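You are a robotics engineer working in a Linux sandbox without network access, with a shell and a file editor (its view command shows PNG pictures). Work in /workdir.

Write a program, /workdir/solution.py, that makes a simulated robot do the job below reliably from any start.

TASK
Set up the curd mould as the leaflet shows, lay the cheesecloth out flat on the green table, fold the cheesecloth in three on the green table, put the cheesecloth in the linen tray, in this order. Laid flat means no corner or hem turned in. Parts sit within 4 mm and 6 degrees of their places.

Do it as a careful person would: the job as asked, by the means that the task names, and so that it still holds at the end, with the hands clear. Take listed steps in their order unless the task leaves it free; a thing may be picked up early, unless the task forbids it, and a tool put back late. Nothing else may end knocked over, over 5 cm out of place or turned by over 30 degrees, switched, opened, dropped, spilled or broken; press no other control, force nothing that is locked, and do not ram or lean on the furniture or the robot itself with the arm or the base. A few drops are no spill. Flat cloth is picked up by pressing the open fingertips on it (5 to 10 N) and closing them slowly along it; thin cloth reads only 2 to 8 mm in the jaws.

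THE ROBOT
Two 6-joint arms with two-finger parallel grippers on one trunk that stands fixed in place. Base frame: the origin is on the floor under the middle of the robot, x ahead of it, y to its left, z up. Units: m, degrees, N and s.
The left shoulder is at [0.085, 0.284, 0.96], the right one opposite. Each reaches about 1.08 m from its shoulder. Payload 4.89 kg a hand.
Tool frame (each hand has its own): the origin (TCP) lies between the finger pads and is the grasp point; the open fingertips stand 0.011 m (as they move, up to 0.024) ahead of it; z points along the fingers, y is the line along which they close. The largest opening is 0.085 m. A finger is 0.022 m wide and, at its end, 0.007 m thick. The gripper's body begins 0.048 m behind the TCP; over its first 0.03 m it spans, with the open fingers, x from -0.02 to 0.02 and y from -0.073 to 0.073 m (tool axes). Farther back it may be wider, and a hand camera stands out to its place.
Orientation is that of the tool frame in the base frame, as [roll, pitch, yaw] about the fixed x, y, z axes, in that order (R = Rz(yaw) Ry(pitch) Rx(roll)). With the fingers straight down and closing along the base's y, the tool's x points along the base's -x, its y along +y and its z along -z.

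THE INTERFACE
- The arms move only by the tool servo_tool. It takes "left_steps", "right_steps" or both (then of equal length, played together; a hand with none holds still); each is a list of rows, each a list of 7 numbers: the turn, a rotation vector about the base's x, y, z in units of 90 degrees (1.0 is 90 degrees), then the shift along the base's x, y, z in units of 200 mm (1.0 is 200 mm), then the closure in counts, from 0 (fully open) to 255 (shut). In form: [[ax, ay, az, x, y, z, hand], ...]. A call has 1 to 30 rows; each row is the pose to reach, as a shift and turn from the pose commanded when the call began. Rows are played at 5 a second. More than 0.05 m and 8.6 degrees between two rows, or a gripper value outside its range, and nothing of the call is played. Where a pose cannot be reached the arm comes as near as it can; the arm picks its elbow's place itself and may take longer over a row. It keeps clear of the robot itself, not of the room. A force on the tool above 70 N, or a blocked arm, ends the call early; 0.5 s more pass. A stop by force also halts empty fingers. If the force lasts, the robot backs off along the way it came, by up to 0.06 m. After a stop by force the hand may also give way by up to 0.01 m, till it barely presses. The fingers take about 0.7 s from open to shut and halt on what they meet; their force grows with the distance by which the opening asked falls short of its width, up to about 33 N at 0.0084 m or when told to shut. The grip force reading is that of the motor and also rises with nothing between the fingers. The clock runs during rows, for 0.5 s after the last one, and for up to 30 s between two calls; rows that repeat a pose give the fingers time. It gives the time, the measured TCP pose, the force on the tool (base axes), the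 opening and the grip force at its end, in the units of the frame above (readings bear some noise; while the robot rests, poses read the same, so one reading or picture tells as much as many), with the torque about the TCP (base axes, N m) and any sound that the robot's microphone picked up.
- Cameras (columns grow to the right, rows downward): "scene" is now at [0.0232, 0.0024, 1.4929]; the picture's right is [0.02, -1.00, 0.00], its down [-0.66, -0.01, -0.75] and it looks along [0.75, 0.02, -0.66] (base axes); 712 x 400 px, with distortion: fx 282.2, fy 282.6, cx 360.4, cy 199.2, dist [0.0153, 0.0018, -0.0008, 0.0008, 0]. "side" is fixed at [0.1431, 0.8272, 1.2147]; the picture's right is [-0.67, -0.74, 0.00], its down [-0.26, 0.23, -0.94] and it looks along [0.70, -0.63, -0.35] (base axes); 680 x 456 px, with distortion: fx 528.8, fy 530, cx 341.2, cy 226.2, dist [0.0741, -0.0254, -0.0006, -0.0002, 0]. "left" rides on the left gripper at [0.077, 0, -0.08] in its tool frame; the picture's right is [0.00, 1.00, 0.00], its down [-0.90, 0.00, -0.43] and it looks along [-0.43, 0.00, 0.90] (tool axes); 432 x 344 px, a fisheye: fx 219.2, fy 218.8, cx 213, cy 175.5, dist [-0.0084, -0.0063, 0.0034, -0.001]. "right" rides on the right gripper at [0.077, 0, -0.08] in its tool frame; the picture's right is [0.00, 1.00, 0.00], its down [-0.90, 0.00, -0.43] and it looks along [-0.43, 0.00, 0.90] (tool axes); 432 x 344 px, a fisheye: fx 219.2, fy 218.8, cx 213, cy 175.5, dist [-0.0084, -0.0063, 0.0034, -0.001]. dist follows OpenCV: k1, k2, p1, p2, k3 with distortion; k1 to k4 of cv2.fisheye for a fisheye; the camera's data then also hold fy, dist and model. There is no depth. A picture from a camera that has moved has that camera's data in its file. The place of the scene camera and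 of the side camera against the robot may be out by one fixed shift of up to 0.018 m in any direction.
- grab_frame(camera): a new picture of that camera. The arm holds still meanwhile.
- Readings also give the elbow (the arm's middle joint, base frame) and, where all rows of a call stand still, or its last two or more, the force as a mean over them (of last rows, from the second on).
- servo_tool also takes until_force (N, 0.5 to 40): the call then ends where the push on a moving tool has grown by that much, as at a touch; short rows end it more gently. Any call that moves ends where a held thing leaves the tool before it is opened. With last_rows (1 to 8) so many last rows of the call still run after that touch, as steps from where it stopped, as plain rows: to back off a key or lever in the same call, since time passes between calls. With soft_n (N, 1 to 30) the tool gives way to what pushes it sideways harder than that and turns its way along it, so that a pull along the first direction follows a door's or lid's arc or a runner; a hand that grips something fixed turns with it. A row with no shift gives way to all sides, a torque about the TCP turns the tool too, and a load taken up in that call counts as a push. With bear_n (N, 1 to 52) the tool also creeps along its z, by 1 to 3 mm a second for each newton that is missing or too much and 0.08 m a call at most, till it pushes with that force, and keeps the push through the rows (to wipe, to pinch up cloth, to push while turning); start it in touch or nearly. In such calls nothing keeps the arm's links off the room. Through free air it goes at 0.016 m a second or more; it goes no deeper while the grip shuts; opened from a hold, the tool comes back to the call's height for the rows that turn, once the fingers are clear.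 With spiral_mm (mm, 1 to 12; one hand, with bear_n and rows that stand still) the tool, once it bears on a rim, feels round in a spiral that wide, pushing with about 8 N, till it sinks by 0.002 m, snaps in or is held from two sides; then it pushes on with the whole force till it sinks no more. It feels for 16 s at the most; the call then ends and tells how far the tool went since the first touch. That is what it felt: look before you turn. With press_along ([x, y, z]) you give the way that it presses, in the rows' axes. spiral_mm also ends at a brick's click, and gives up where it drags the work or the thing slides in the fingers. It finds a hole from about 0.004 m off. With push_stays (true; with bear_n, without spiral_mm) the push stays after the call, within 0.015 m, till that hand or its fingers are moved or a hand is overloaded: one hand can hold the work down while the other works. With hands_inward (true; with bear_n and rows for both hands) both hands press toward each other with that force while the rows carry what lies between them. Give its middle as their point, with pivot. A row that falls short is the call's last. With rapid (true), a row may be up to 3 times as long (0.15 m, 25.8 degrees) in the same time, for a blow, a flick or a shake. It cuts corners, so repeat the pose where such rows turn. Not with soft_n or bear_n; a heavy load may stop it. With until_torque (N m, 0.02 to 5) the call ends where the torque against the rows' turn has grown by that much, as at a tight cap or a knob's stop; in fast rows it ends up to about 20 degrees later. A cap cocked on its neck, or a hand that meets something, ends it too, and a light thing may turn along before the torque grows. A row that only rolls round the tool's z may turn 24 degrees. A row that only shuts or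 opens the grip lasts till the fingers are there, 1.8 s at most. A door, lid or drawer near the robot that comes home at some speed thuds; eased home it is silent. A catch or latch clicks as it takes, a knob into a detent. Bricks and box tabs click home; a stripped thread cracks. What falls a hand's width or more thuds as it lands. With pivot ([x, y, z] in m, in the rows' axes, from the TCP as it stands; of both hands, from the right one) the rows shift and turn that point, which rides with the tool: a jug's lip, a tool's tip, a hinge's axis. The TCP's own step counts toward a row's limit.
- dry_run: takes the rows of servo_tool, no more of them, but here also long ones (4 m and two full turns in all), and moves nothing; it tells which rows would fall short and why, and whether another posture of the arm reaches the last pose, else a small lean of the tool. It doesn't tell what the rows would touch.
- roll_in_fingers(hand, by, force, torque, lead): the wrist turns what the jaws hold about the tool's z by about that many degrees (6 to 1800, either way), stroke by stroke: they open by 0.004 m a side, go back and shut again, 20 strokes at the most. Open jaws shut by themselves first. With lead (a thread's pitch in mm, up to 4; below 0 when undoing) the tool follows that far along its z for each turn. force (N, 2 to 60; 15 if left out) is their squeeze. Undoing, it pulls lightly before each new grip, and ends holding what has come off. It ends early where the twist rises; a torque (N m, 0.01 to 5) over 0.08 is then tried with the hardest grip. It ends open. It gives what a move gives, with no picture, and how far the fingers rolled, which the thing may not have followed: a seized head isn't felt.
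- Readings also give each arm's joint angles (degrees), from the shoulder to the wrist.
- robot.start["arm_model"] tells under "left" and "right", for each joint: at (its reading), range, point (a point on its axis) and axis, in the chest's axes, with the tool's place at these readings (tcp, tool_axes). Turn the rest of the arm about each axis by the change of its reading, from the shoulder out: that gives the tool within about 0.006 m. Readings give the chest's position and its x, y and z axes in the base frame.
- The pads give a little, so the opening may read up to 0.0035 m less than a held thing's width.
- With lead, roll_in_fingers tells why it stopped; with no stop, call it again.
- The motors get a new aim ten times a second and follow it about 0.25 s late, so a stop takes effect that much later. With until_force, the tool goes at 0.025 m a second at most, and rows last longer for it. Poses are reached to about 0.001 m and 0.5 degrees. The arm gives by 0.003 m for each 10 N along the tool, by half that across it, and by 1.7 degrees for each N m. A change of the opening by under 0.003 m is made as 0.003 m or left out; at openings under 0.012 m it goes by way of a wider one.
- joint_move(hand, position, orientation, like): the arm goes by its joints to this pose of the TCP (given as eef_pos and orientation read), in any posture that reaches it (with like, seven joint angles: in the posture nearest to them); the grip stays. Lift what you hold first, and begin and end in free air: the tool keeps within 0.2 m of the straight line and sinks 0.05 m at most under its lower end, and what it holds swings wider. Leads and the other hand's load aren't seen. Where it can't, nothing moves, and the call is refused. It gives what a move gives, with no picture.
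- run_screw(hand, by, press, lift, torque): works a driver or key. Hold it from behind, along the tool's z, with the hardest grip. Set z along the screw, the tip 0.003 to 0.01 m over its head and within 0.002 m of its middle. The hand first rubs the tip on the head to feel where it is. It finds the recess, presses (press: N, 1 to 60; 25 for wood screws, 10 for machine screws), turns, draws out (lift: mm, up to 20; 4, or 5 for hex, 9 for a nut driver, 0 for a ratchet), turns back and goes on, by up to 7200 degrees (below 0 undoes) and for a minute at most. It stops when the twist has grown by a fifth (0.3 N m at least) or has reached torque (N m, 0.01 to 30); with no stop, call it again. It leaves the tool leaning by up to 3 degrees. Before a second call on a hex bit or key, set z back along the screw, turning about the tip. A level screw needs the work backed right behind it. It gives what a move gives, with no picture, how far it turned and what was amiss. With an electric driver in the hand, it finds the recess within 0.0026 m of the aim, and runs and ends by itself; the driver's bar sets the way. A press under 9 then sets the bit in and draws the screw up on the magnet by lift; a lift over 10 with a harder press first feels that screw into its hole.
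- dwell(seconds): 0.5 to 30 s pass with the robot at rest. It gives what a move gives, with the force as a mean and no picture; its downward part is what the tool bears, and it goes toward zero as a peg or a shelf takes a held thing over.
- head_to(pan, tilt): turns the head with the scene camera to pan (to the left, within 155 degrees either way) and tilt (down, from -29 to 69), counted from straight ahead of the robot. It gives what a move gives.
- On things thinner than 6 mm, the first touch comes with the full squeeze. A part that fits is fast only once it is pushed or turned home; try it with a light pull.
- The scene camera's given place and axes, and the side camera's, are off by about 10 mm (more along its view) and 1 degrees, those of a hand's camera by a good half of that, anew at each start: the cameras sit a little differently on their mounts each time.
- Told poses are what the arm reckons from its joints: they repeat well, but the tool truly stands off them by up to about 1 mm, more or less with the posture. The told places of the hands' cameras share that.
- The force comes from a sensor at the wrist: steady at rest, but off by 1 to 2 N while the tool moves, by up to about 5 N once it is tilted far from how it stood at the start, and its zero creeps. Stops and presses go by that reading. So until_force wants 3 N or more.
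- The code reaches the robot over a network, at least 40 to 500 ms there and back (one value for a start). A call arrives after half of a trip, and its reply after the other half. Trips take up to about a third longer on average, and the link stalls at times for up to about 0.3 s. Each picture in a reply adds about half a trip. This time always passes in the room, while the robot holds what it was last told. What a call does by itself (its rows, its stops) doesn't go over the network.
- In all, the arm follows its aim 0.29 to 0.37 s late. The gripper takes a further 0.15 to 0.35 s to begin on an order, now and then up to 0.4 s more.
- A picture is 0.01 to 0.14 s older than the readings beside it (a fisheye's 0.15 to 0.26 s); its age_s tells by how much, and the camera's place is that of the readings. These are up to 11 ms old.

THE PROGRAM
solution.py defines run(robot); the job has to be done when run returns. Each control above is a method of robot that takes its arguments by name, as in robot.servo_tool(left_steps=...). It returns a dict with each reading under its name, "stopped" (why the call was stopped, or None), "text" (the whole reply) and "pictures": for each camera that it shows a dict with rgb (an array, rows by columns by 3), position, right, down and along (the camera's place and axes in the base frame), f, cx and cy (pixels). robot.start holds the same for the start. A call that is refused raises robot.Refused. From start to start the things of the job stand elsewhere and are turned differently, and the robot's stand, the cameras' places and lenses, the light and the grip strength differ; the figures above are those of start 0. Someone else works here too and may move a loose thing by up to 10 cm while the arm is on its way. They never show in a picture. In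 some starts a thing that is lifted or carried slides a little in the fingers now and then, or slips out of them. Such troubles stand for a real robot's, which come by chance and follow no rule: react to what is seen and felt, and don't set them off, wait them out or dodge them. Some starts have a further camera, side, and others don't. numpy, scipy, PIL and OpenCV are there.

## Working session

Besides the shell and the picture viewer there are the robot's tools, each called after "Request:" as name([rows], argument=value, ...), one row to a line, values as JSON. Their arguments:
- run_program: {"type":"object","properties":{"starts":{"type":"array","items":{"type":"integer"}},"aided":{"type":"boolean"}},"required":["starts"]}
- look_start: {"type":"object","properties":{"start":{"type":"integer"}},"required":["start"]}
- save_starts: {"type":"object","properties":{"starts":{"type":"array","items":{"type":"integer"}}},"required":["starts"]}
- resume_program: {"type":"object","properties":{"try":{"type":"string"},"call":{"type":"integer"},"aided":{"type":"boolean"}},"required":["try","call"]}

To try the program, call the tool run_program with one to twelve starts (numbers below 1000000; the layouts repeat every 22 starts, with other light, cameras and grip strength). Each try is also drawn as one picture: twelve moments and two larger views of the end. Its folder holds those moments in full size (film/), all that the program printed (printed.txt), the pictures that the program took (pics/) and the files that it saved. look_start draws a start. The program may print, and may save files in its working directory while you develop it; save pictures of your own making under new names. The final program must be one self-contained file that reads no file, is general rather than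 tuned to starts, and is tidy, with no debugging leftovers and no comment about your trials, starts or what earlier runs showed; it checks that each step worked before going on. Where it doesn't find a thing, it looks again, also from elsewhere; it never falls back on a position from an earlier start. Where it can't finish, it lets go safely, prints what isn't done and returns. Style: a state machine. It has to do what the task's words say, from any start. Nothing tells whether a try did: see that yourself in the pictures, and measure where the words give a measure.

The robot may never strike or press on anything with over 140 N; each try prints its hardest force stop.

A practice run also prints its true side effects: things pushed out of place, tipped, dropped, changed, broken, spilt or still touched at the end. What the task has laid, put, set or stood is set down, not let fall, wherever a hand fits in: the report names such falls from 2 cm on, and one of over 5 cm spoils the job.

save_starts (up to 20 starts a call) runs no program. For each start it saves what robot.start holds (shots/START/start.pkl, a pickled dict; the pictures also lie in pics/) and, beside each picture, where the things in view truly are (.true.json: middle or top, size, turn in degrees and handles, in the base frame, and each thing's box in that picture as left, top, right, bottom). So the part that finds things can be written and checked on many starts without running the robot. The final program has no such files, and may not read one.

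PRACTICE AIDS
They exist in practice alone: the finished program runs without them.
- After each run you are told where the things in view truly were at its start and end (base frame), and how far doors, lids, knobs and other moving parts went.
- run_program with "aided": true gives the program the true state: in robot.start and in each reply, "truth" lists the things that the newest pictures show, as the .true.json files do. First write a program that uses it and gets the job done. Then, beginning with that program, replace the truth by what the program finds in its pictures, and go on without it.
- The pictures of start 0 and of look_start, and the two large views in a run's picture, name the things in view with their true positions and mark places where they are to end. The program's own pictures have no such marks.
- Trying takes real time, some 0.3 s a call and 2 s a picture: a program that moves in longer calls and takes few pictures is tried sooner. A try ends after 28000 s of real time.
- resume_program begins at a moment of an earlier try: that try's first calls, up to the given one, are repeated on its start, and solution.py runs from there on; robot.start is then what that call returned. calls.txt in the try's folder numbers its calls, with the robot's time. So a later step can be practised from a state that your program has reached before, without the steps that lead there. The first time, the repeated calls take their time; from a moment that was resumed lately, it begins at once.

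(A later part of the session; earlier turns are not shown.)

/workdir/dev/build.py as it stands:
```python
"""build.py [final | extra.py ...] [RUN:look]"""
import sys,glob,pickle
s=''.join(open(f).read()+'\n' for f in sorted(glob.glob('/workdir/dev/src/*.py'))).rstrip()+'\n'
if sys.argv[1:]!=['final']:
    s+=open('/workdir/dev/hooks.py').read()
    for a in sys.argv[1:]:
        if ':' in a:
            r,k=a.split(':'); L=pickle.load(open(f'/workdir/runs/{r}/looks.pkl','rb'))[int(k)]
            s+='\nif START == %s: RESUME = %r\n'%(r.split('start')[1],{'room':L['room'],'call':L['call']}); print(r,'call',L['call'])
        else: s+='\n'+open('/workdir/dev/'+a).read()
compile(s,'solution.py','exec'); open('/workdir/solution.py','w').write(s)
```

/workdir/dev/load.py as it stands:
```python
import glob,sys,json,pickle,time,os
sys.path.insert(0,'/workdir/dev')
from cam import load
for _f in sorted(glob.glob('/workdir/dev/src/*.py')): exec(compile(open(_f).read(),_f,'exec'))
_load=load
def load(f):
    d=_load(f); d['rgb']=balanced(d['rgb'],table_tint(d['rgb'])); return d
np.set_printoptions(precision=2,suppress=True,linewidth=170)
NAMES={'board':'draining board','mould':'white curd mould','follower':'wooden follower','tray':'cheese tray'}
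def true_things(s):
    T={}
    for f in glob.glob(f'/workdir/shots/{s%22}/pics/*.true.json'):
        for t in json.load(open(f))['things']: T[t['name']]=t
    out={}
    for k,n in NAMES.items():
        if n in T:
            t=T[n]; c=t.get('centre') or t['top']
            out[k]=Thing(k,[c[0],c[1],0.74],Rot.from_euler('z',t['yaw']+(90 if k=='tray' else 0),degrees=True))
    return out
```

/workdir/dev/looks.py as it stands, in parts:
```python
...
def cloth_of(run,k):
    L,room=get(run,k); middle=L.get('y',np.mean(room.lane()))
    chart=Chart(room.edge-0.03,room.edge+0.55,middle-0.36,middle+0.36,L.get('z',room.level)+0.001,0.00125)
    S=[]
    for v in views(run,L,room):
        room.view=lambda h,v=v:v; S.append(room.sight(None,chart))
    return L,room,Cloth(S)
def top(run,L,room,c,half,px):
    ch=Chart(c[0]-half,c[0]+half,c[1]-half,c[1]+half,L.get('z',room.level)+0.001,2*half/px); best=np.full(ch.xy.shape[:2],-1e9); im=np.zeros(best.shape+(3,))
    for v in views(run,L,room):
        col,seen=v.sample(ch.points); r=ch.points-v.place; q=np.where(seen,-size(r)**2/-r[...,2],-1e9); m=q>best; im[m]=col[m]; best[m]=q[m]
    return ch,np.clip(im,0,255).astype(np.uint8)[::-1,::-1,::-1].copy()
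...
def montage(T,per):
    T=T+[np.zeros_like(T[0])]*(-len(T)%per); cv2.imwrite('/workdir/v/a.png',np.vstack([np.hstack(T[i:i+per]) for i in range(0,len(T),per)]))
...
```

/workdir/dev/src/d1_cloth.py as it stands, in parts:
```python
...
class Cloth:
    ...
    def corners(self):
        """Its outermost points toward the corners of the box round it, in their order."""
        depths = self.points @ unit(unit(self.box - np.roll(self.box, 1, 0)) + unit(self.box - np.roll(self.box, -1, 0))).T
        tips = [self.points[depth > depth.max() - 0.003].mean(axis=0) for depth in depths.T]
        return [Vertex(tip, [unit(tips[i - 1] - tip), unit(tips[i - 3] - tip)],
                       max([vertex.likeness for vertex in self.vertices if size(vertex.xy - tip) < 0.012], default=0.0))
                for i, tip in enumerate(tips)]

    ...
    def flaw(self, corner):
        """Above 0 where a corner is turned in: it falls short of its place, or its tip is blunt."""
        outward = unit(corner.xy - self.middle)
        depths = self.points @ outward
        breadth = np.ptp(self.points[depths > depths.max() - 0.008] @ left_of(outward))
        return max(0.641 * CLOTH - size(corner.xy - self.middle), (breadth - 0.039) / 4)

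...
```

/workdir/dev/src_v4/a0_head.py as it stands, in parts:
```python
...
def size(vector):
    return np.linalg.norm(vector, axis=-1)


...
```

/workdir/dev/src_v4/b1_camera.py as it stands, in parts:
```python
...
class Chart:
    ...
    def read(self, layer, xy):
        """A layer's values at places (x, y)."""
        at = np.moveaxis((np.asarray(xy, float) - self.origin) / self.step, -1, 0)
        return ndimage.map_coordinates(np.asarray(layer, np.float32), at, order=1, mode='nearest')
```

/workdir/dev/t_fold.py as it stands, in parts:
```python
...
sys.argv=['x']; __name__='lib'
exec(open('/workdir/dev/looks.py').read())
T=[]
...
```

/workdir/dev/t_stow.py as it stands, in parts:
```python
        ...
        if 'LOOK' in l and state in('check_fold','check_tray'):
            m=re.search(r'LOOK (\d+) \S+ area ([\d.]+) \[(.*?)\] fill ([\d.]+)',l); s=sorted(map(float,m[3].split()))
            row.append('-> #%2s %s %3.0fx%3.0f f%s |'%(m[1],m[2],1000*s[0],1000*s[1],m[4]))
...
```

Request:
resume_program(try="052_start325", call=217, aided=true)

```text
start 325: the program ran to its end; ended at 544 s after 38 calls; force stops 0; side effects: none; picture: runs/053_start325/film.png
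truly, at the start (base frame, m): draining board middle [0.798, 0.134, 0.753], turned -90.0 degrees; white curd mould middle [0.865, 0.333, 0.769], turned -95.0 degrees; wooden follower middle [0.74, 0.416, 0.762], turned 6.0 degrees; cheesecloth middle [0.833, -0.132, 0.764], its own corners [[0.779, -0.15, 0.741], [0.848, -0.217, 0.742], [0.791, -0.166, 0.78], [0.823, -0.036, 0.741]], 20% lying open; green table top [0.875, -0.1, 0.74], turned -90.0 degrees; cheese tray top [0.825, -0.45, 0.746], turned -90.0 degrees; leaflet middle [1.04, 0.282, 0.873], turned -90.0 degrees; linen tray middle [0.825, -0.45, 0.755], turned -90.0 degrees
truly, at the end (base frame, m): draining board middle [0.798, 0.134, 0.753], turned -90.0 degrees; white curd mould middle [0.797, 0.133, 0.787], turned -94.0 degrees; wooden follower middle [0.797, 0.135, 0.818], turned 6.0 degrees; cheesecloth middle [0.815, -0.406, 0.752], its own corners [[0.662, -0.469, 0.747], [0.684, -0.369, 0.771], [0.967, -0.357, 0.747], [0.95, -0.435, 0.747]], 38% lying open; green table top [0.875, -0.1, 0.74], turned -90.0 degrees; cheese tray top [0.825, -0.45, 0.746], turned -90.0 degrees; linen tray middle [0.825, -0.45, 0.755], turned -90.0 degrees
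38 w6.0,4.8 S 36(123x317) | done 3 real 1612
```

```bash
cd /workdir; cat > dev/snap2.py <<'E'
import sys,re,cv2,numpy as np
rows=[]
for r in sys.argv[1:]:
    S=[l.split() for l in open(f'/workdir/runs/{r}/log.txt') if 'SNAP' in l]
    for cam in ('left','right'):
        rows.append(np.hstack([cv2.resize(cv2.imread(f'/workdir/runs/{r}/pics/{s[2]}'),None,fx=1.4,fy=1.4) for s in S if cam in s[2]]))
cv2.imwrite('/workdir/v/a.png',np.vstack(rows))
E
python dev/snap2.py 053_start325; cut -c1-200 runs/053_start325/log.txt | sed -n 5,60p; sed -n 210,228p runs/052_start325/log.txt | cut -c1-200
```

```text
   LOOK 0 261_left.png area 0.38 [0.319 0.124] fill 0.95 flat False [163 157 162 164] folded True (0.39, 0.762, [[0.611, -0.28, 0.741], [0.613, -0.174, 0.756], [0.913, -0.153, 0.741], [0.917, -0.258, 
== stow
#227 t=489 r=1378 n13  L [0.5594, 0.3994, 1.044] F[0.0, -1.0, 0.3] w0.0852 g0 
#228 t=491 r=1382 n7  R [0.8254, -0.449, 1.0243] F[-0.3, 0.0, -0.3] w0.0852 g0 
   found 272_right.png tray err [-0.5  1.1  0.2] tilt 0.0/0 seen 0.99
#230 t=497 r=1392 n18  L [0.6206, -0.1893, 0.8341] F[-0.4, -0.9, 0.3] w0.0852 g0 R [0.8948, -0.1787, 0.8342] F[-0.1, -0.3, -0.4] w0.0852 g0 
#231 t=499 r=1396 n4  L [0.6208, -0.1904, 0.7715] F[-0.2, -0.9, 0.0] w0.0852 g0 R [0.8949, -0.1783, 0.7714] F[0.1, -0.3, -0.2] w0.0852 g0 
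#232 t=501 r=1405 n5 bear_n L [0.6206, -0.1902, 0.7578] F[-0.1, -0.4, 0.0] w0.0852 g0 R [0.8949, -0.1785, 0.7572] F[0.1, -0.5, 0.4] w0.0852 g0 
#233 t=503 r=1415 n5 bear_n L [0.621, -0.1913, 0.7517] F[-0.9, -1.3, 6.5] w0.0856 g0 R [0.8954, -0.1792, 0.7524] F[-1.8, -1.3, 6.5] w0.0856 g0 
   SNAP down 277_left.png
   SNAP down 278_right.png
   SNAP down 279_scene.png
#237 t=508 r=1455 n12 bear_n L [0.6237, -0.2318, 0.7664] F[1.0, 0.5, 7.3] w0.0064 g18 R [0.8975, -0.2206, 0.7669] F[-2.2, 0.6, 7.8] w0.0096 g22 
   SNAP shut 281_left.png
   SNAP shut 282_right.png
   SNAP shut 283_scene.png
#241 t=512 r=1484 n4  L [0.6222, -0.2323, 0.7863] F[0.3, -1.4, -0.3] w0.0060 g18 R [0.8963, -0.2212, 0.7865] F[-1.1, -0.2, -0.7] w0.0048 g23 
#242 t=514 r=1499 n6  L [0.6221, -0.2325, 0.914] F[0.4, -0.9, -0.3] w0.0060 g17 R [0.8964, -0.2213, 0.9136] F[-1.1, -0.1, -0.7] w0.0048 g23 
   SNAP up 286_left.png
   SNAP up 287_right.png
   SNAP up 288_scene.png
#246 t=523 r=1564 n25  L [0.6766, -0.383, 0.7839] F[-0.1, -1.1, -0.8] w0.0060 g17 R [0.951, -0.3848, 0.7856] F[0.2, -0.6, 0.0] w0.0048 g23 
#247 t=526 r=1584 n12  L [0.6735, -0.3719, 0.9035] F[-0.1, -0.6, -1.4] w0.0296 g0 R [0.9508, -0.3773, 0.9053] F[0.2, -0.3, -0.7] w0.0300 g0 
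== check_tray
#248 t=532 r=1592 n21  L [0.5598, 0.3993, 1.0445] F[0.1, -1.4, 0.3] w0.0852 g0 
#249 t=534 r=1595 n7  R [0.9247, -0.4091, 0.945] F[0.2, 0.0, -0.8] w0.0852 g0 
#251 t=537 r=1600 n7  R [0.7443, -0.4887, 0.9434] F[0.7, -0.7, -0.2] w0.0852 g0 
#253 t=540 r=1606 n6  R [0.8244, -0.4484, 1.0531] F[-0.3, -0.5, -1.1] w0.0852 g0 
   LOOK 1 293_right.png area 0.36 [0.317 0.124] fill 0.92 flat False [159 157 157 165] folded True (0.38, 0.771, [[0.662, -0.469, 0.747], [0.684, -0.369, 0.771], [0.967, -0.357, 0.747], [0.95, -0.435,
   refit 297_right.png tray err [0.1 1.1 0.2] tilt 0.0/0 seen 0.99
#255 t=544 r=1612 n9  R [0.5606, -0.4007, 1.0441] F[0.3, -0.7, -0.4] w0.0852 g0 
SUM 38 w6.0,4.8 S 36(123x317)
   LOOK 8 251_left.png area 0.38 [0.318 0.124] fill 0.95 flat False [163 157 163 163] folded True None (0.91,-0.15 h0 a92 l0.95) (0.60,-0.17 h0 a89 l0.74) (0.92,-0.26 h0 a97 l0.35) (0.61,-0.28 h0 a106
== stow
#218 t=477 r=1267 n13  L [0.56, 0.3997, 1.0444] F[0.4, -0.7, 0.3] w0.0852 g0 
#219 t=479 r=1270 n7  R [0.8247, -0.4483, 1.0239] F[-0.6, -0.1, 0.1] w0.0852 g0 
   found 261_right.png tray [ 0.825 -0.449  0.74 ] seen 0.98
#221 t=485 r=1278 n18  L [0.6211, -0.1895, 0.8337] F[-0.2, -0.4, -0.1] w0.0852 g0 R [0.8948, -0.1783, 0.834] F[-0.1, -0.3, -0.1] w0.0852 g0 
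#222 t=487 r=1281 n4  L [0.6206, -0.1903, 0.7723] F[0.3, -0.5, 0.0] w0.0852 g0 R [0.895, -0.1781, 0.7719] F[-0.4, -0.2, -0.2] w0.0852 g0 
#223 t=489 r=1290 n5 bear_n L [0.6205, -0.1901, 0.7574] F[0.3, -1.0, 0.5] w0.0852 g0 R [0.8951, -0.1779, 0.7567] F[0.2, -0.2, -0.1] w0.0852 g0 
#224 t=491 r=1300 n5 bear_n L [0.6207, -0.1914, 0.7518] F[-1.2, -1.6, 7.2] w0.0856 g0 R [0.8953, -0.1784, 0.7526] F[-1.4, -0.8, 5.8] w0.0856 g0 
#225 t=496 r=1332 n12 bear_n L [0.6231, -0.232, 0.7664] F[1.1, 0.6, 6.4] w0.0144 g22 R [0.8981, -0.22, 0.7666] F[-1.9, -0.1, 12.3] w0.0124 g21 
#226 t=498 r=1343 n4  L [0.622, -0.2324, 0.7868] F[0.1, -0.7, 0.0] w0.0136 g20 R [0.8968, -0.2201, 0.7836] F[-0.4, -0.4, -0.9] w0.0108 g17 
   PINCH ['left', 'right'] left [ 0.621 -0.19 ] yaw 3 lean 0  right [ 0.895 -0.178] yaw 3 lean 0 
#227 t=505 r=1386 n30  L [0.6768, -0.3834, 0.7842] F[-0.5, -1.1, -1.2] w0.0140 g21 R [0.9518, -0.3845, 0.7846] F[0.5, -0.6, -0.1] w0.0108 g18 
#228 t=509 r=1403 n13  L [0.6737, -0.371, 0.9041] F[-0.8, -0.7, -0.9] w0.0300 g0 R [0.9514, -0.3779, 0.9061] F[0.8, -0.1, -0.3] w0.0296 g0 
== check_tray
#229 t=514 r=1415 n21  L [0.5596, 0.3997, 1.0438] F[-0.1, -1.2, 0.4] w0.0848 g0 
#230 t=517 r=1418 n6  R [0.9251, -0.4088, 0.9445] F[0.1, -0.3, -0.4] w0.0848 g0 
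#232 t=520 r=1423 n7  R [0.7447, -0.4885, 0.9435] F[0.2, -0.2, -0.4] w0.0848 g0 
#234 t=523 r=1428 n6  R [0.8247, -0.4484, 1.0533] F[-0.3, -0.8, -0.5] w0.0852 g0 
```

View /workdir/v/a.png

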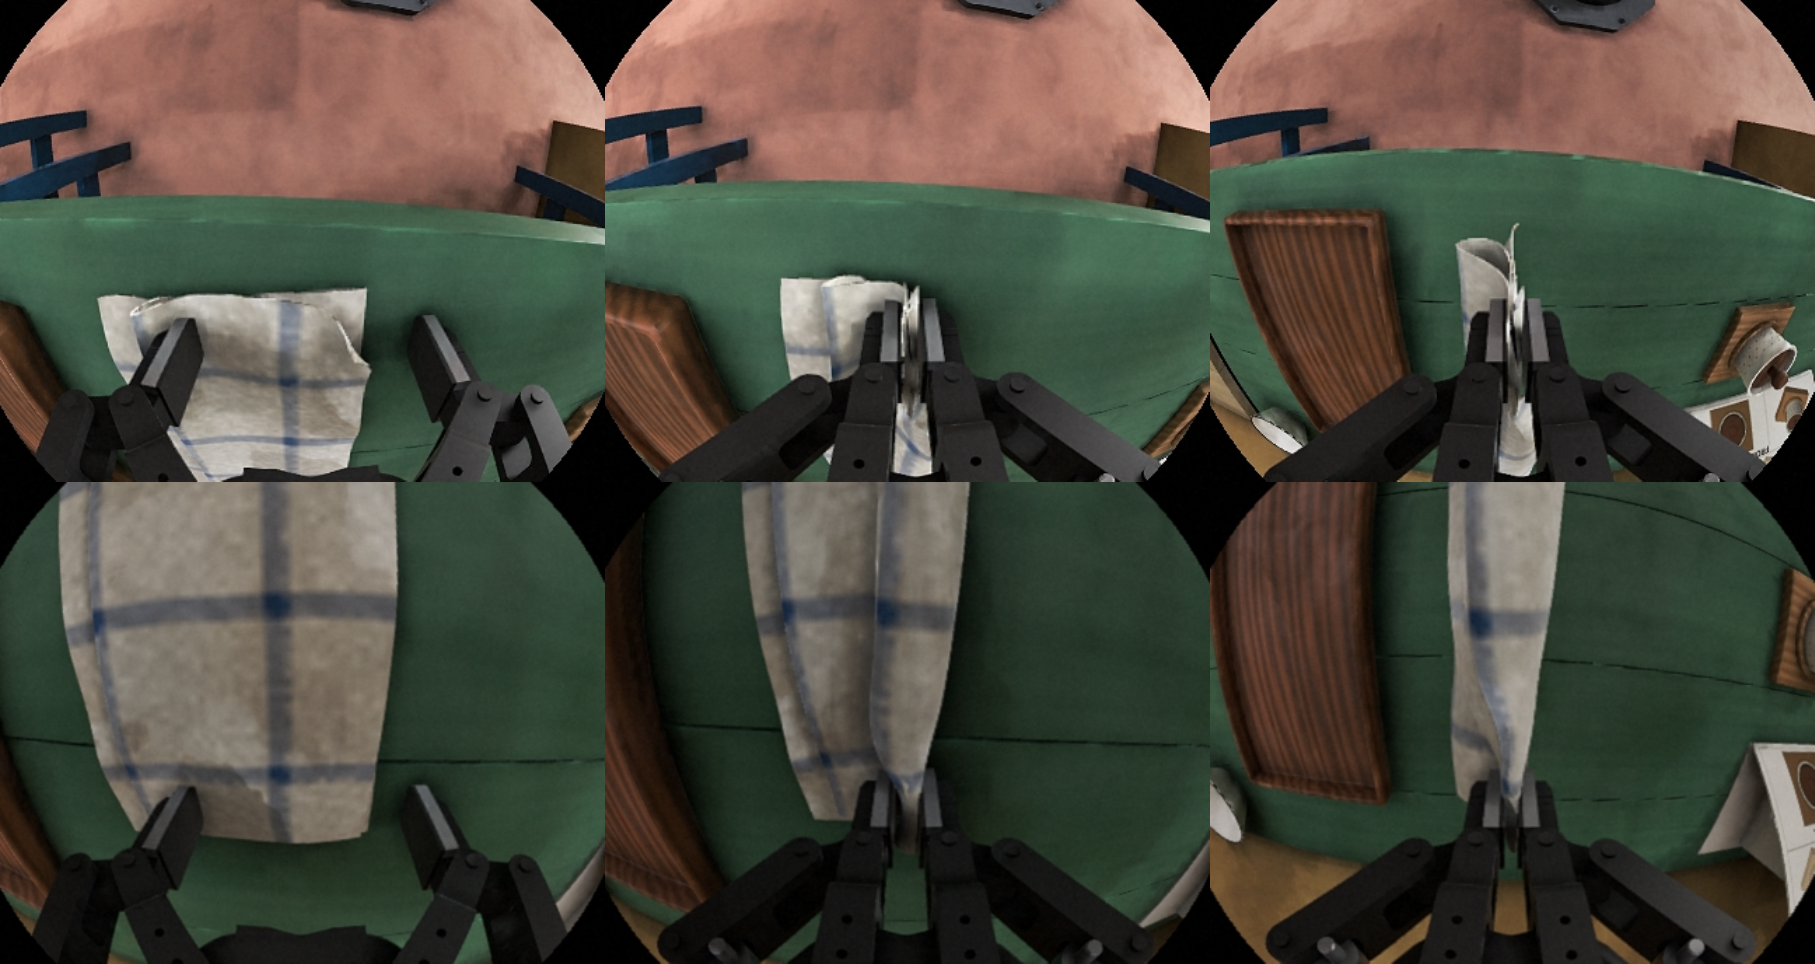

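```bash
cd /workdir; cat > dev/t_marg.py <<'E'
import sys,re
sys.argv=['x']; __name__='lib'
exec(open('/workdir/dev/looks.py').read())
T=[]
for f in sorted(glob.glob('/workdir/runs/052*/log.txt')):
    r=f.split('/')[-2]
    for l in open(f):
        m=re.search(r'LOOK (\d+) \S+ area ([\d.]+)',l)
        if m and float(m[2])>=0.965:
            k=int(m[1]); A,room,c=cloth_of(r,k); q=max(c.corners(),key=c.flaw); fl=c.flaw(q)
            if -0.003<fl<0.004:
                ch,im=top(r,A,room,q.xy+0.025*q.inward,0.06,200); im=cv2.resize(im,(200,200))
                cv2.putText(im,'%s:%d %.1f r%.0f'%(r[9:],k,1000*fl,1000*size(q.xy-c.middle)),(3,14),0,0.45,(0,255,255)); T.append((fl,im))
montage([t[1] for t in sorted(T,key=lambda t:t[0])],9)
E
python dev/build.py final; python dev/t_marg.py
```

```text
(no output)
```

View /workdir/v/a.png

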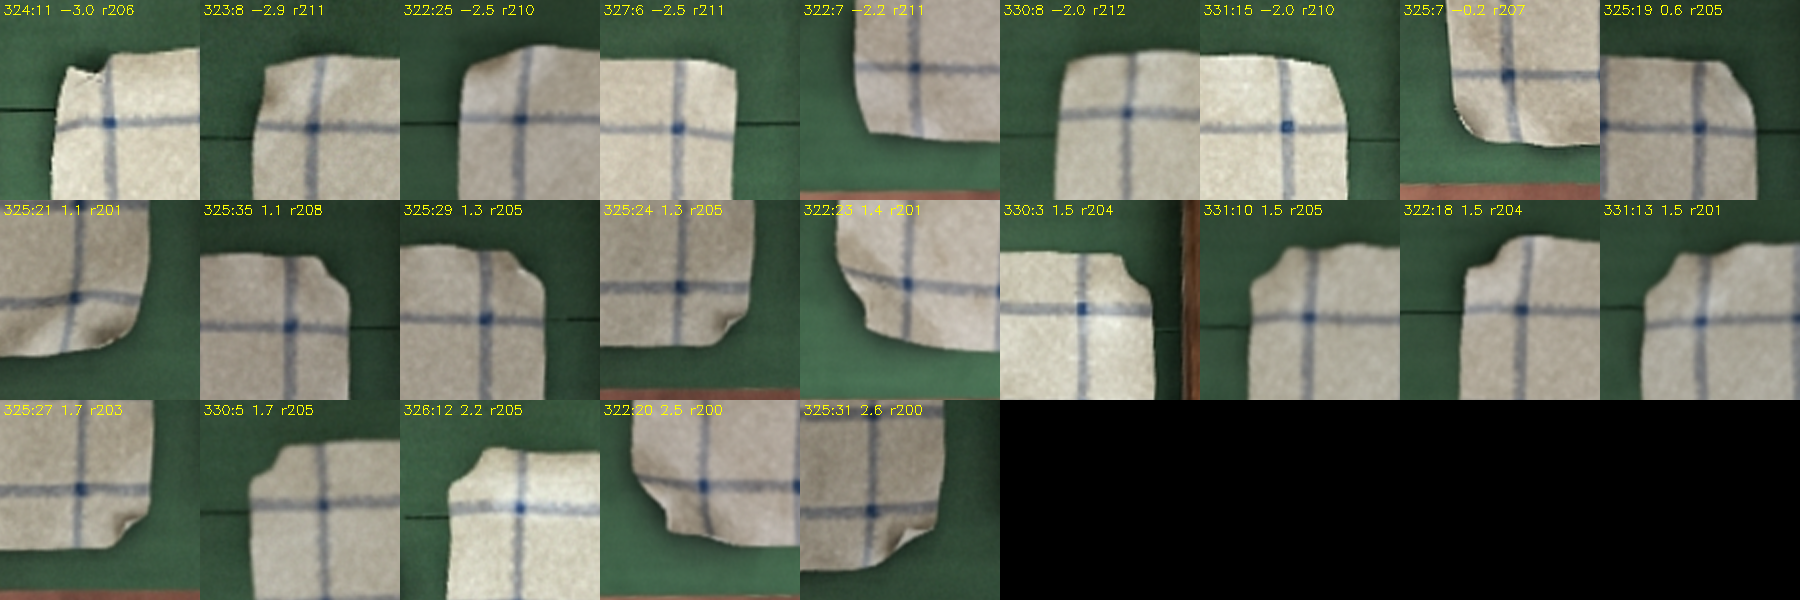

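```bash
cd /workdir; cat dev/src/f1_parts.py dev/src/b1_camera.py dev/src/b2_things.py
```

```text
# ---------------------------------------------------------------- setting up the mould

class Fitter:
    """Takes a part of the curd mould with the left hand and sets it into the part below it."""

    SEATS = {'mould': ('board', 0.018), 'follower': ('mould', 0.0375)}     # the part below, the seat's height in it
    SLACK = {'mould': 0.0045, 'follower': 0.011}                           # how far above its seat it may stop
    WIDTHS = {'mould': (0.003, 0.012), 'follower': (0.017, 0.032)}         # what the jaws read when they hold it

    def __init__(self, room):
        self.room, self.arms = room, room.arms

    def holds(self, kind):
        low, high = self.WIDTHS[kind]
        return low < self.arms.width('left') < high

    def grips(self, thing):
        """Ways to take it, the best first: the mould by its wall, the follower by its knob."""
        lean = -thing.tilt * unit(thing.up[:2])
        for turn in (0, -30, 30, -60, 60, -90, 90, -120, 120, 180):
            if thing.kind == 'mould':
                out = unit(np.cross(np.r_[heading(turn), 0], thing.up))
                yield Pose(thing.foot + 0.041 * (thing.up + out), wrap(turn, 180), lean - 7.5 * out[:2], 0.034)
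            elif abs(turn) <= 90:
                yield Pose(thing.placed([0, 0, 0.018]), turn, lean, 0.055)

    def take(self, thing):
        """Grip it and lift it a little. Returns whether it is in the hand."""
        grip = next((grip for grip in self.grips(thing) if self.room.allows('left', grip, [thing.kind])), None)
        if grip is None:
            raise Missing('a way to grip the ' + thing.kind)
        above = grip.but(tip=grip.tip + 0.04 * thing.up)
        self.room.travel({'left': above.but(opening=OPEN)}, 0.13)
        propped = thing.tilt > 2
        again = self.room.refit(thing, {**self.arms.picture('left'), 'propped': propped}, LOOSE if propped else STANDING)
        if again.seen < 0.4 or size(again.xy - thing.xy) > 0.005:
            return False
        self.arms.go({'left': above, 'rows': 2})
        if not self.arms.go({'left': grip, 'step': 0.005}, until_force=5):
            self.arms.go({'left': grip.but(opening=SHUT), 'rows': 3}, {'rows': 2})
            if self.holds(thing.kind):
                self.in_hand = grip, thing
                self.arms.go({'left': grip.but(opening=SHUT).shifted(z=0.012), 'step': 0.006})
                if self.holds(thing.kind):
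                    return True
        self.release(grip.opening)
        return False

    def held(self):
        """Where the part in the hand is now."""
        (then, thing), now = self.in_hand, self.arms.pose('left')
        turn = now.turn * then.turn.inv()
        return Thing(thing.kind, now.tcp + turn.apply(thing.foot - then.tcp), turn * thing.turn)

    def pose_for(self, foot):
        """The hand's pose that holds the part upright with its foot there."""
        thing, now = self.held(), self.arms.pose('left')
        turn = Rot.from_rotvec(np.cross(thing.up, [0, 0, 1]))
        return Pose.of(foot + turn.apply(now.tcp - thing.foot), turn * now.turn, SHUT, now.yaw)

    def carry(self, base):
        """Bring the part low over what lies on the way, till it hangs just over its base."""
        thing = self.held()
        solids = self.room.solids([thing.kind])[len(self.room.leaflet):]
        way = np.linspace(thing.xy, base.xy, max(2, int(size(base.xy - thing.xy) / 0.01)))
        heights = np.max([np.where(solid.beside(way) < 0.06, solid.top, self.room.level) for solid in solids], axis=0)
        heights = ndimage.maximum_filter1d(heights, 3) + 0.011
        legs = [{'left': self.pose_for(np.r_[way[i], z]), 'step': 0.025}
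                for i in range(len(way) - 1) if i == 0 or heights[i] != heights[i + 1]
                for z in (heights[i], heights[i + 1])]
        self.arms.go(*legs, {'left': self.pose_for(np.r_[base.xy, heights[-1]]), 'step': 0.025})

    def set_into(self, kind):
        """With the part in the hand: line it up over its base by sight, lower it till it stands, and let go."""
        base_kind, seat = self.SEATS[kind]
        for _ in range(5 if kind == 'mould' else 2):
            base = self.room.things[base_kind]
            self.carry(base)
            if not self.holds(kind):
                break
            picture = self.arms.picture('left')
            if kind == 'mould' and (thing := self.room.refit(self.held(), picture, LOOSE)).seen > 0.65:
                self.in_hand = self.arms.pose('left'), thing
            again = self.room.refit(base, picture)
            if again.seen < 0.2 or size(again.xy - base.xy) > 0.005:
                break
            if size(self.held().xy - base.xy) > 0.004:
                continue
            over = self.pose_for(np.r_[base.xy, base.foot[2] + TOPS[base_kind] + 0.005])
            self.arms.go({'left': over})
            self.arms.go({'left': self.pose_for(base.foot + [0, 0, seat - 0.008]), 'step': 0.003}, until_force=4)
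            if self.holds(kind) and self.held().foot[2] < base.foot[2] + seat + self.SLACK[kind]:
                self.room.things[kind] = self.held()
                self.release()
                return True
        self.put_down(kind)
        return False

    def put_down(self, kind):
        """Stand what the hand may still hold on a free spot of the table."""
        if self.holds(kind):
            spot = Thing(kind, self.room.free_spot(kind))
            self.carry(spot)
            self.arms.go({'left': self.pose_for(spot.foot - [0, 0, 0.015]), 'step': 0.004}, until_force=4)
            self.room.things[kind] = spot
        self.release()

    def release(self, opening=None):
        now = self.arms.pose('left')
        now = now.but(opening=opening or max(self.arms.width('left'), 0.008) + 0.022)
        self.arms.go({'left': now, 'rows': 3}, {'rows': 2}, {'left': now.but(tip=now.tip - 0.06 * now.along), 'step': 0.02})

    def look_at_seat(self):
        """Look at the board from above. Returns the picture, and the mould if it is on the board, else None."""
        board = self.room.things['board']
        for _ in range(3):
            self.room.travel({'left': self.room.hover('left', board.xy + [0.04, 0], 0.16)}, 0.13)
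            picture = self.arms.picture('left')
            again = self.room.refit(board, picture)
            if again.seen > 0.3 and size(again.xy - board.xy) < 0.005:
                break
            board = self.room.find('board')
        else:
            raise Missing('the board')
        mould = self.room.refit(Thing('mould', again.foot + [0, 0, self.SEATS['mould'][1]]), picture)
        self.room.things['board'] = again
        if mould.seen < 0.55:
            return picture, None
        self.room.things['mould'] = mould
        return picture, mould

    def covered(self, picture, mould):
        """Whether the follower lies within the mould: wood all round inside the rim, and the rim all white."""
        view = View(picture, self.room.mounts['left'])
        inside, rim = (not_table(view.sample(mould.placed(circle(*ring))[None])[0]) for ring in ((0.028, 0.05), (0.0445, 0.058)))
        return np.mean(inside > 0.55) > 0.9 and np.mean(rim < 0.55) > 0.9

# ---------------------------------------------------------------- pictures

GREEN = np.array([0.67, 1.0, 0.73])      # the table's colour in white light, scaled to a green of 1


def table_tint(rgb):
    """The commonest greenish colour of a picture, scaled to a green of 1."""
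    rgb = np.asarray(rgb, float)[::3, ::3].reshape(-1, 3)
    tints = (rgb / np.maximum(rgb[:, 1:2], 1))[(rgb[:, 1] > 30) & (rgb[:, 1] < 250)]
    tints = tints[(tints[:, 0] < 1.0) & (tints[:, 2] < 1.1) & (tints[:, 0] + tints[:, 2] < 1.65)]
    if len(tints) < 200:
        return GREEN
    counts = np.histogram2d(tints[:, 0], tints[:, 2], bins=55, range=[[0, 1.1], [0, 1.1]])[0]
    peak = 0.01 + 0.02 * np.array(np.unravel_index(np.argmax(ndimage.gaussian_filter(counts, 1.0)), counts.shape))
    return np.median(tints[size(tints[:, ::2] - peak) < 0.09], axis=0)


def balanced(rgb, tint):
    """A picture without its colour cast, given the table's tint in it. What is burnt out stays white."""
    return np.where(np.asarray(rgb) > 252, 255, np.minimum(rgb * GREEN / tint, 255)).astype(np.float32)


def not_table(colours):
    """Red beyond the table's share of it, over green: 0 on the table in sun or shade, 0.3 on white, more on wood."""
    return (colours[..., 0] - GREEN[0] * colours[..., 1]) / (colours[..., 1] + 8)


class View:
    """One picture of a hand camera (a fisheye), with the mount's error taken out."""

    def __init__(self, picture, mount_error=np.zeros(6)):
        self.picture = picture
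        self.rgb = picture['rgb']
        self.focal = np.array([picture['f'], picture['fy']])
        self.middle = np.array([picture['cx'], picture['cy']])
        self.dist = np.array(picture['dist'], float)
        told = Rot.from_matrix(np.array([picture[k] for k in ('right', 'down', 'along')]).T)
        self.place = np.array(picture['position']) + told.apply(mount_error[3:])
        self.axes = (told * Rot.from_rotvec(mount_error[:3])).as_matrix()

    def project(self, points):
        """Base-frame points to pixels."""
        q = (np.asarray(points, float) - self.place) @ self.axes
        r = np.hypot(q[..., 0], q[..., 1]) + 1e-12
        angle = np.arctan2(r, q[..., 2])
        bent = angle * np.polyval([*self.dist[::-1], 1.0], np.minimum(angle, 1.3) ** 2)
        return self.middle + self.focal * q[..., :2] * (bent / r)[..., None]

    def on_level(self, points, z):
        """Where the rays through these points meet the level z."""
        rays = np.asarray(points, float) - self.place
        return self.place + rays * ((z - self.place[2]) / rays[..., 2])[..., None]

    def clear(self, pixels):
        """Which pixels show the room, and not the rim of the lens or the hand's own fingers."""
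        u, v = np.moveaxis((pixels - self.middle) / self.focal, -1, 0)
        rows, columns = self.rgb.shape[:2]
        inside = (pixels > 2).all(-1) & (pixels < [columns - 3, rows - 3]).all(-1) & (np.hypot(u, v) < 0.98)
        beside = (np.abs(u) > 0.2) & (v < 0.37) if self.picture.get('shut') else (np.abs(u) < 0.26) & (v < 0.48)
        return inside & ((v < 0.15) | beside)

    def colours(self, pixels):
        """The colours at pixels (an array of rows by columns by 2)."""
        return np.maximum(cv2.remap(self.rgb, pixels.astype(np.float32), None, cv2.INTER_CUBIC), 1.0)

    def sample(self, points):
        """The colours at base-frame points (an array of rows by columns by 3), and which are in view."""
        pixels = self.project(points)
        return self.colours(pixels), self.clear(pixels)


class Chart:
    """A level grid seen from above: rows run along x, columns along y."""

    def __init__(self, x0, x1, y0, y1, z, step):
        self.origin, self.z, self.step = np.array([x0, y0]), z, step
        x, y = np.meshgrid(np.arange(x0, x1, step), np.arange(y0, y1, step), indexing='ij')
        self.points = np.dstack([x, y, np.full_like(x, z)])
        self.xy = self.points[..., :2]

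    def place(self, pixels):
        """(column, row) to (x, y)."""
        return self.origin + np.asarray(pixels, float)[..., ::-1] * self.step

    def read(self, layer, xy):
        """A layer's values at places (x, y)."""
        at = np.moveaxis((np.asarray(xy, float) - self.origin) / self.step, -1, 0)
        return ndimage.map_coordinates(np.asarray(layer, np.float32), at, order=1, mode='nearest')

# ---------------------------------------------------------------- rigid things

def circle(radius, z):
    return np.c_[radius * heading(np.arange(0, 360, 10)), np.full(36, z)]


def block(length, width, low, high):
    return np.array([[x * length / 2, y * width / 2, z] for x in (-1, 1) for y in (-1, 1) for z in (low, high)])


SHAPES = {                               # convex bodies as they show in a picture, standing on z = 0
    'board': block(0.131, 0.131, 0.003, 0.018),
    'mould': np.r_[circle(0.0395, 0.002), circle(0.0472, 0.059)],
    'follower': np.r_[circle(0.039, 0.011), circle(0.039, 0.013)],
    'tray': block(0.40, 0.211, 0.004, 0.028),
}


class Thing:
    """A rigid thing: its kind, the middle of its foot, its turn, and the share of its outline that was seen."""

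    def __init__(self, kind, foot, turn=Rot.identity(), seen=0.0):
        self.kind, self.foot, self.turn, self.seen = kind, np.array(foot, float), turn, seen
        self.xy = self.foot[:2]
        self.yaw = bearing(turn.apply([1, 0, 0]))
        self.up = turn.apply([0, 0, 1])
        self.tilt = np.degrees(np.arccos(min(self.up[2], 1.0)))

    def moved(self, change):
        """Shifted by change[:3] and turned about its foot by the rotation vector change[3:6]."""
        return Thing(self.kind, self.foot + change[:3], Rot.from_rotvec(change[3:6]) * self.turn)

    def placed(self, local):
        return self.foot + self.turn.apply(local)

    def outline(self, view):
        """Points of its outline in a view (in its own axes), and the outward normals in the picture."""
        shape = SHAPES[self.kind]
        flat = view.on_level(self.placed(shape), view.place[2] - 0.2)[:, :2]
        hull = shape[cv2.convexHull((flat * 1000).astype(np.float32), returnPoints=False)[:, 0]]
        points, along = [], []
        for a, b in zip(hull, np.roll(hull, -1, axis=0)):
            count = max(1, int(size(b - a) / 0.007)) if self.kind != 'mould' or a[2] == b[2] else 0
            points += [a + (b - a) * (i + 0.5) / count for i in range(count)]
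            along += [unit(b - a) * 0.001] * count
        points = np.array(points)
        pixels = view.project(self.placed(points))
        normals = left_of(unit(view.project(self.placed(points + along)) - pixels))
        outward = np.sign(np.sum(normals * (pixels - pixels.mean(axis=0))))
        return points, normals * outward

    def edges(self, view, reach):
        """The picture's edges within so many pixels of its outline: own points, pixels, normals, share found."""
        points, normals = self.outline(view)
        pixels = view.project(self.placed(points))
        steps = np.arange(-reach - 3, reach + 3.1, 0.5)
        across = pixels[:, None] + normals[:, None] * steps[:, None]
        colours = ndimage.gaussian_filter1d(view.colours(across), 1.5, axis=1)
        if self.kind == 'mould':
            signal = colours[..., 2]
            fits = (signal[:, :-12] > 1.5 * signal[:, 12:]) & (not_table(colours[:, :-12]) > 0.15)
        else:
            signal = colours[..., 0] - (1.0 if view.picture.get('shut') else GREEN[0]) * colours[..., 1]
            hue = not_table(colours)
            fits = (hue[:, :-12] > 0.5) & (hue[:, 12:] < (0.42 if view.picture.get('shut') else 0.2))
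            if self.kind == 'follower' and view.picture.get('propped'):
                darker = (hue[:, :-12] > 0.5) & (colours[:, 12:, 1] > 1.4 * colours[:, :-12, 1])
                over_table = fits.any(axis=1, keepdims=True)
                signal, fits = np.where(over_table, signal, -colours[..., 1]), np.where(over_table, fits, darker)
        fall = -np.gradient(signal, axis=1)
        best = 6 + np.argmax(fall[:, 6:-6] * fits, axis=1)
        rows = np.arange(len(points))
        near = best[:, None] + np.arange(-3, 4)
        weights = np.maximum(fall[rows[:, None], near], 0) ** 2 + 1e-9
        offsets = (steps[near] * weights).sum(axis=1) / weights.sum(axis=1)
        in_view = view.clear(across).all(axis=1)
        found = fits[rows, best - 6] & in_view
        close = np.abs(offsets) < max(1.5, 0.3 / size(self.foot - view.place))
        return (points[found], (pixels + normals * offsets[:, None])[found], normals[found],
                np.sum(found & close) / max(in_view.sum(), len(points) / 2))


STANDING = np.array([0.05, 0.05, 1e-4, 1e-3, 1e-3, 0.3])      # how far a fit may shift and turn a thing
LOOSE = np.array([0.02, 0.02, 0.006, 0.1, 0.1, 0.3])
FREE = np.array([0.05, 0.05, 0.03, 0.5, 0.5, 0.3])
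MOUNT_PLAY = np.array([0.009, 0.009, 0.009, 0.005, 0.005, 0.009])


def fit_outline(thing, pictures, mount_error, play=STANDING, calibrate=False):
    """Move a thing till its outline matches the pictures; with calibrate, the camera on its mount too."""
    guess = np.r_[np.zeros(7), mount_error if calibrate else []]

    def unpack(guess):
        error = guess[7:] if calibrate else mount_error
        return thing.moved(guess[:6]), [View(picture, error) for picture in pictures], error

    def misses(guess, edges):
        moved, views, error = unpack(guess)
        out = [guess[:6] / play, guess[6:7] / 0.0003, error / MOUNT_PLAY]
        for view, (points, pixels, normals, _) in zip(views, edges):
            if len(points):
                out.append(((view.project(moved.placed(points)) - pixels) * normals).sum(axis=1) + 1000 * guess[6])
        return np.concatenate(out)

    for reach in (14, 8, 4, 3):
        moved, views, _ = unpack(guess)
        edges = [moved.edges(view, reach) for view in views]
        guess = least_squares(misses, guess, args=(edges,), loss='cauchy', f_scale=reach / 4, x_scale='jac',
                              max_nfev=20).x
    moved, views, error = unpack(guess)
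    moved.seen = min(moved.edges(view, 3)[3] for view in views)
    return moved, error


def colour_layers(view, chart):
    """Where a chart shows bare table, wood and white, and where it is in view."""
    colours, seen = view.sample(chart.points)
    hue, blue = not_table(colours), colours[..., 2] / colours[..., 1] - GREEN[2]
    table = seen & (np.abs(hue) < 0.15) & (np.abs(blue) < 0.14)
    return table, seen & (hue > 0.55), seen & (hue > 0.15) & (hue < 0.55) & (blue > 0.03), seen


def guesses(kind, view, level, count=3):
    """The likeliest places of a thing: its colour within its footprint, and green table all round."""
    shape = SHAPES[kind]
    x, y = view.place[:2]
    chart = Chart(x - 0.4, x + 0.5, y - 0.5, y + 0.5, level + shape[:, 2].mean(), 0.005)
    table, wood, white, seen = colour_layers(view, chart)
    inner, outer = ((layer + 0.5 * ~seen).astype(np.float32) for layer in (white if kind == 'mould' else wood, table))
    half = np.abs(shape[:, :2]).max(axis=0)
    span = np.arange(-(size(half) // chart.step) - 6, size(half) // chart.step + 7) * chart.step
    grid = np.dstack(np.meshgrid(span, span, indexing='ij'))
    yaws = {'board': np.arange(0, 90, 7.5), 'tray': np.arange(-90, 90, 4.0)}.get(kind, [0.0])
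    scores = []
    for yaw in yaws:
        local = np.abs(np.dstack([grid @ heading(yaw), grid @ heading(yaw + 90)]))
        beyond = (local - half).max(axis=2) if len(yaws) > 1 else size(local) - half[0]
        inside, around = beyond < -0.003, (beyond > 0.006) & (beyond < 0.025)
        scores.append(cv2.filter2D(inner, -1, inside / inside.sum()) + cv2.filter2D(outer, -1, around / around.sum()))
    best = np.max(scores, axis=0)
    peaks = np.argwhere((best == ndimage.maximum_filter(best, 9)) & (best > 1.45))
    peaks = sorted(peaks, key=lambda peak: -best[tuple(peak)])[:count]
    return [Thing(kind, [*chart.xy[i, j], level],
                  Rot.from_euler('z', yaws[int(np.argmax([score[i, j] for score in scores]))], degrees=True))
            for i, j in peaks]


def guess_propped(kind, view, board, leaflet):
    """The likeliest place of a part that lies on or against the board: the mould is white, the follower dark wood."""
    x, y, level = board.foot
    chart = Chart(x - 0.2, x + 0.2, y - 0.2, y + 0.2, level + 0.015 + SHAPES[kind][:, 2].mean(), 0.004)
    table, wood, white, _ = colour_layers(view, chart)
    light = view.sample(chart.points)[0][..., 1]
    own = (white if kind == 'mould' else wood & (light < 0.8 * np.median(light[table]))).astype(float)
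    for solid in leaflet:
        own[solid.beside(chart.xy) < 0.035] = 0
    score = ndimage.gaussian_filter(own, 0.025 / chart.step) - ndimage.gaussian_filter(own, 0.045 / chart.step)
    score[size(chart.xy - board.xy) > 0.14] = -1
    return Thing(kind, [*chart.xy[np.unravel_index(np.argmax(score), score.shape)], level + 0.015])


def spot(kind, picture, mount_error, level):
    """The thing of this kind that stands on the table in a picture, or None."""
    fits = [fit_outline(guess, [picture], mount_error)[0] for guess in guesses(kind, View(picture, mount_error), level)]
    return max((fit for fit in fits if fit.seen > 0.62), key=lambda fit: fit.seen, default=None)
```

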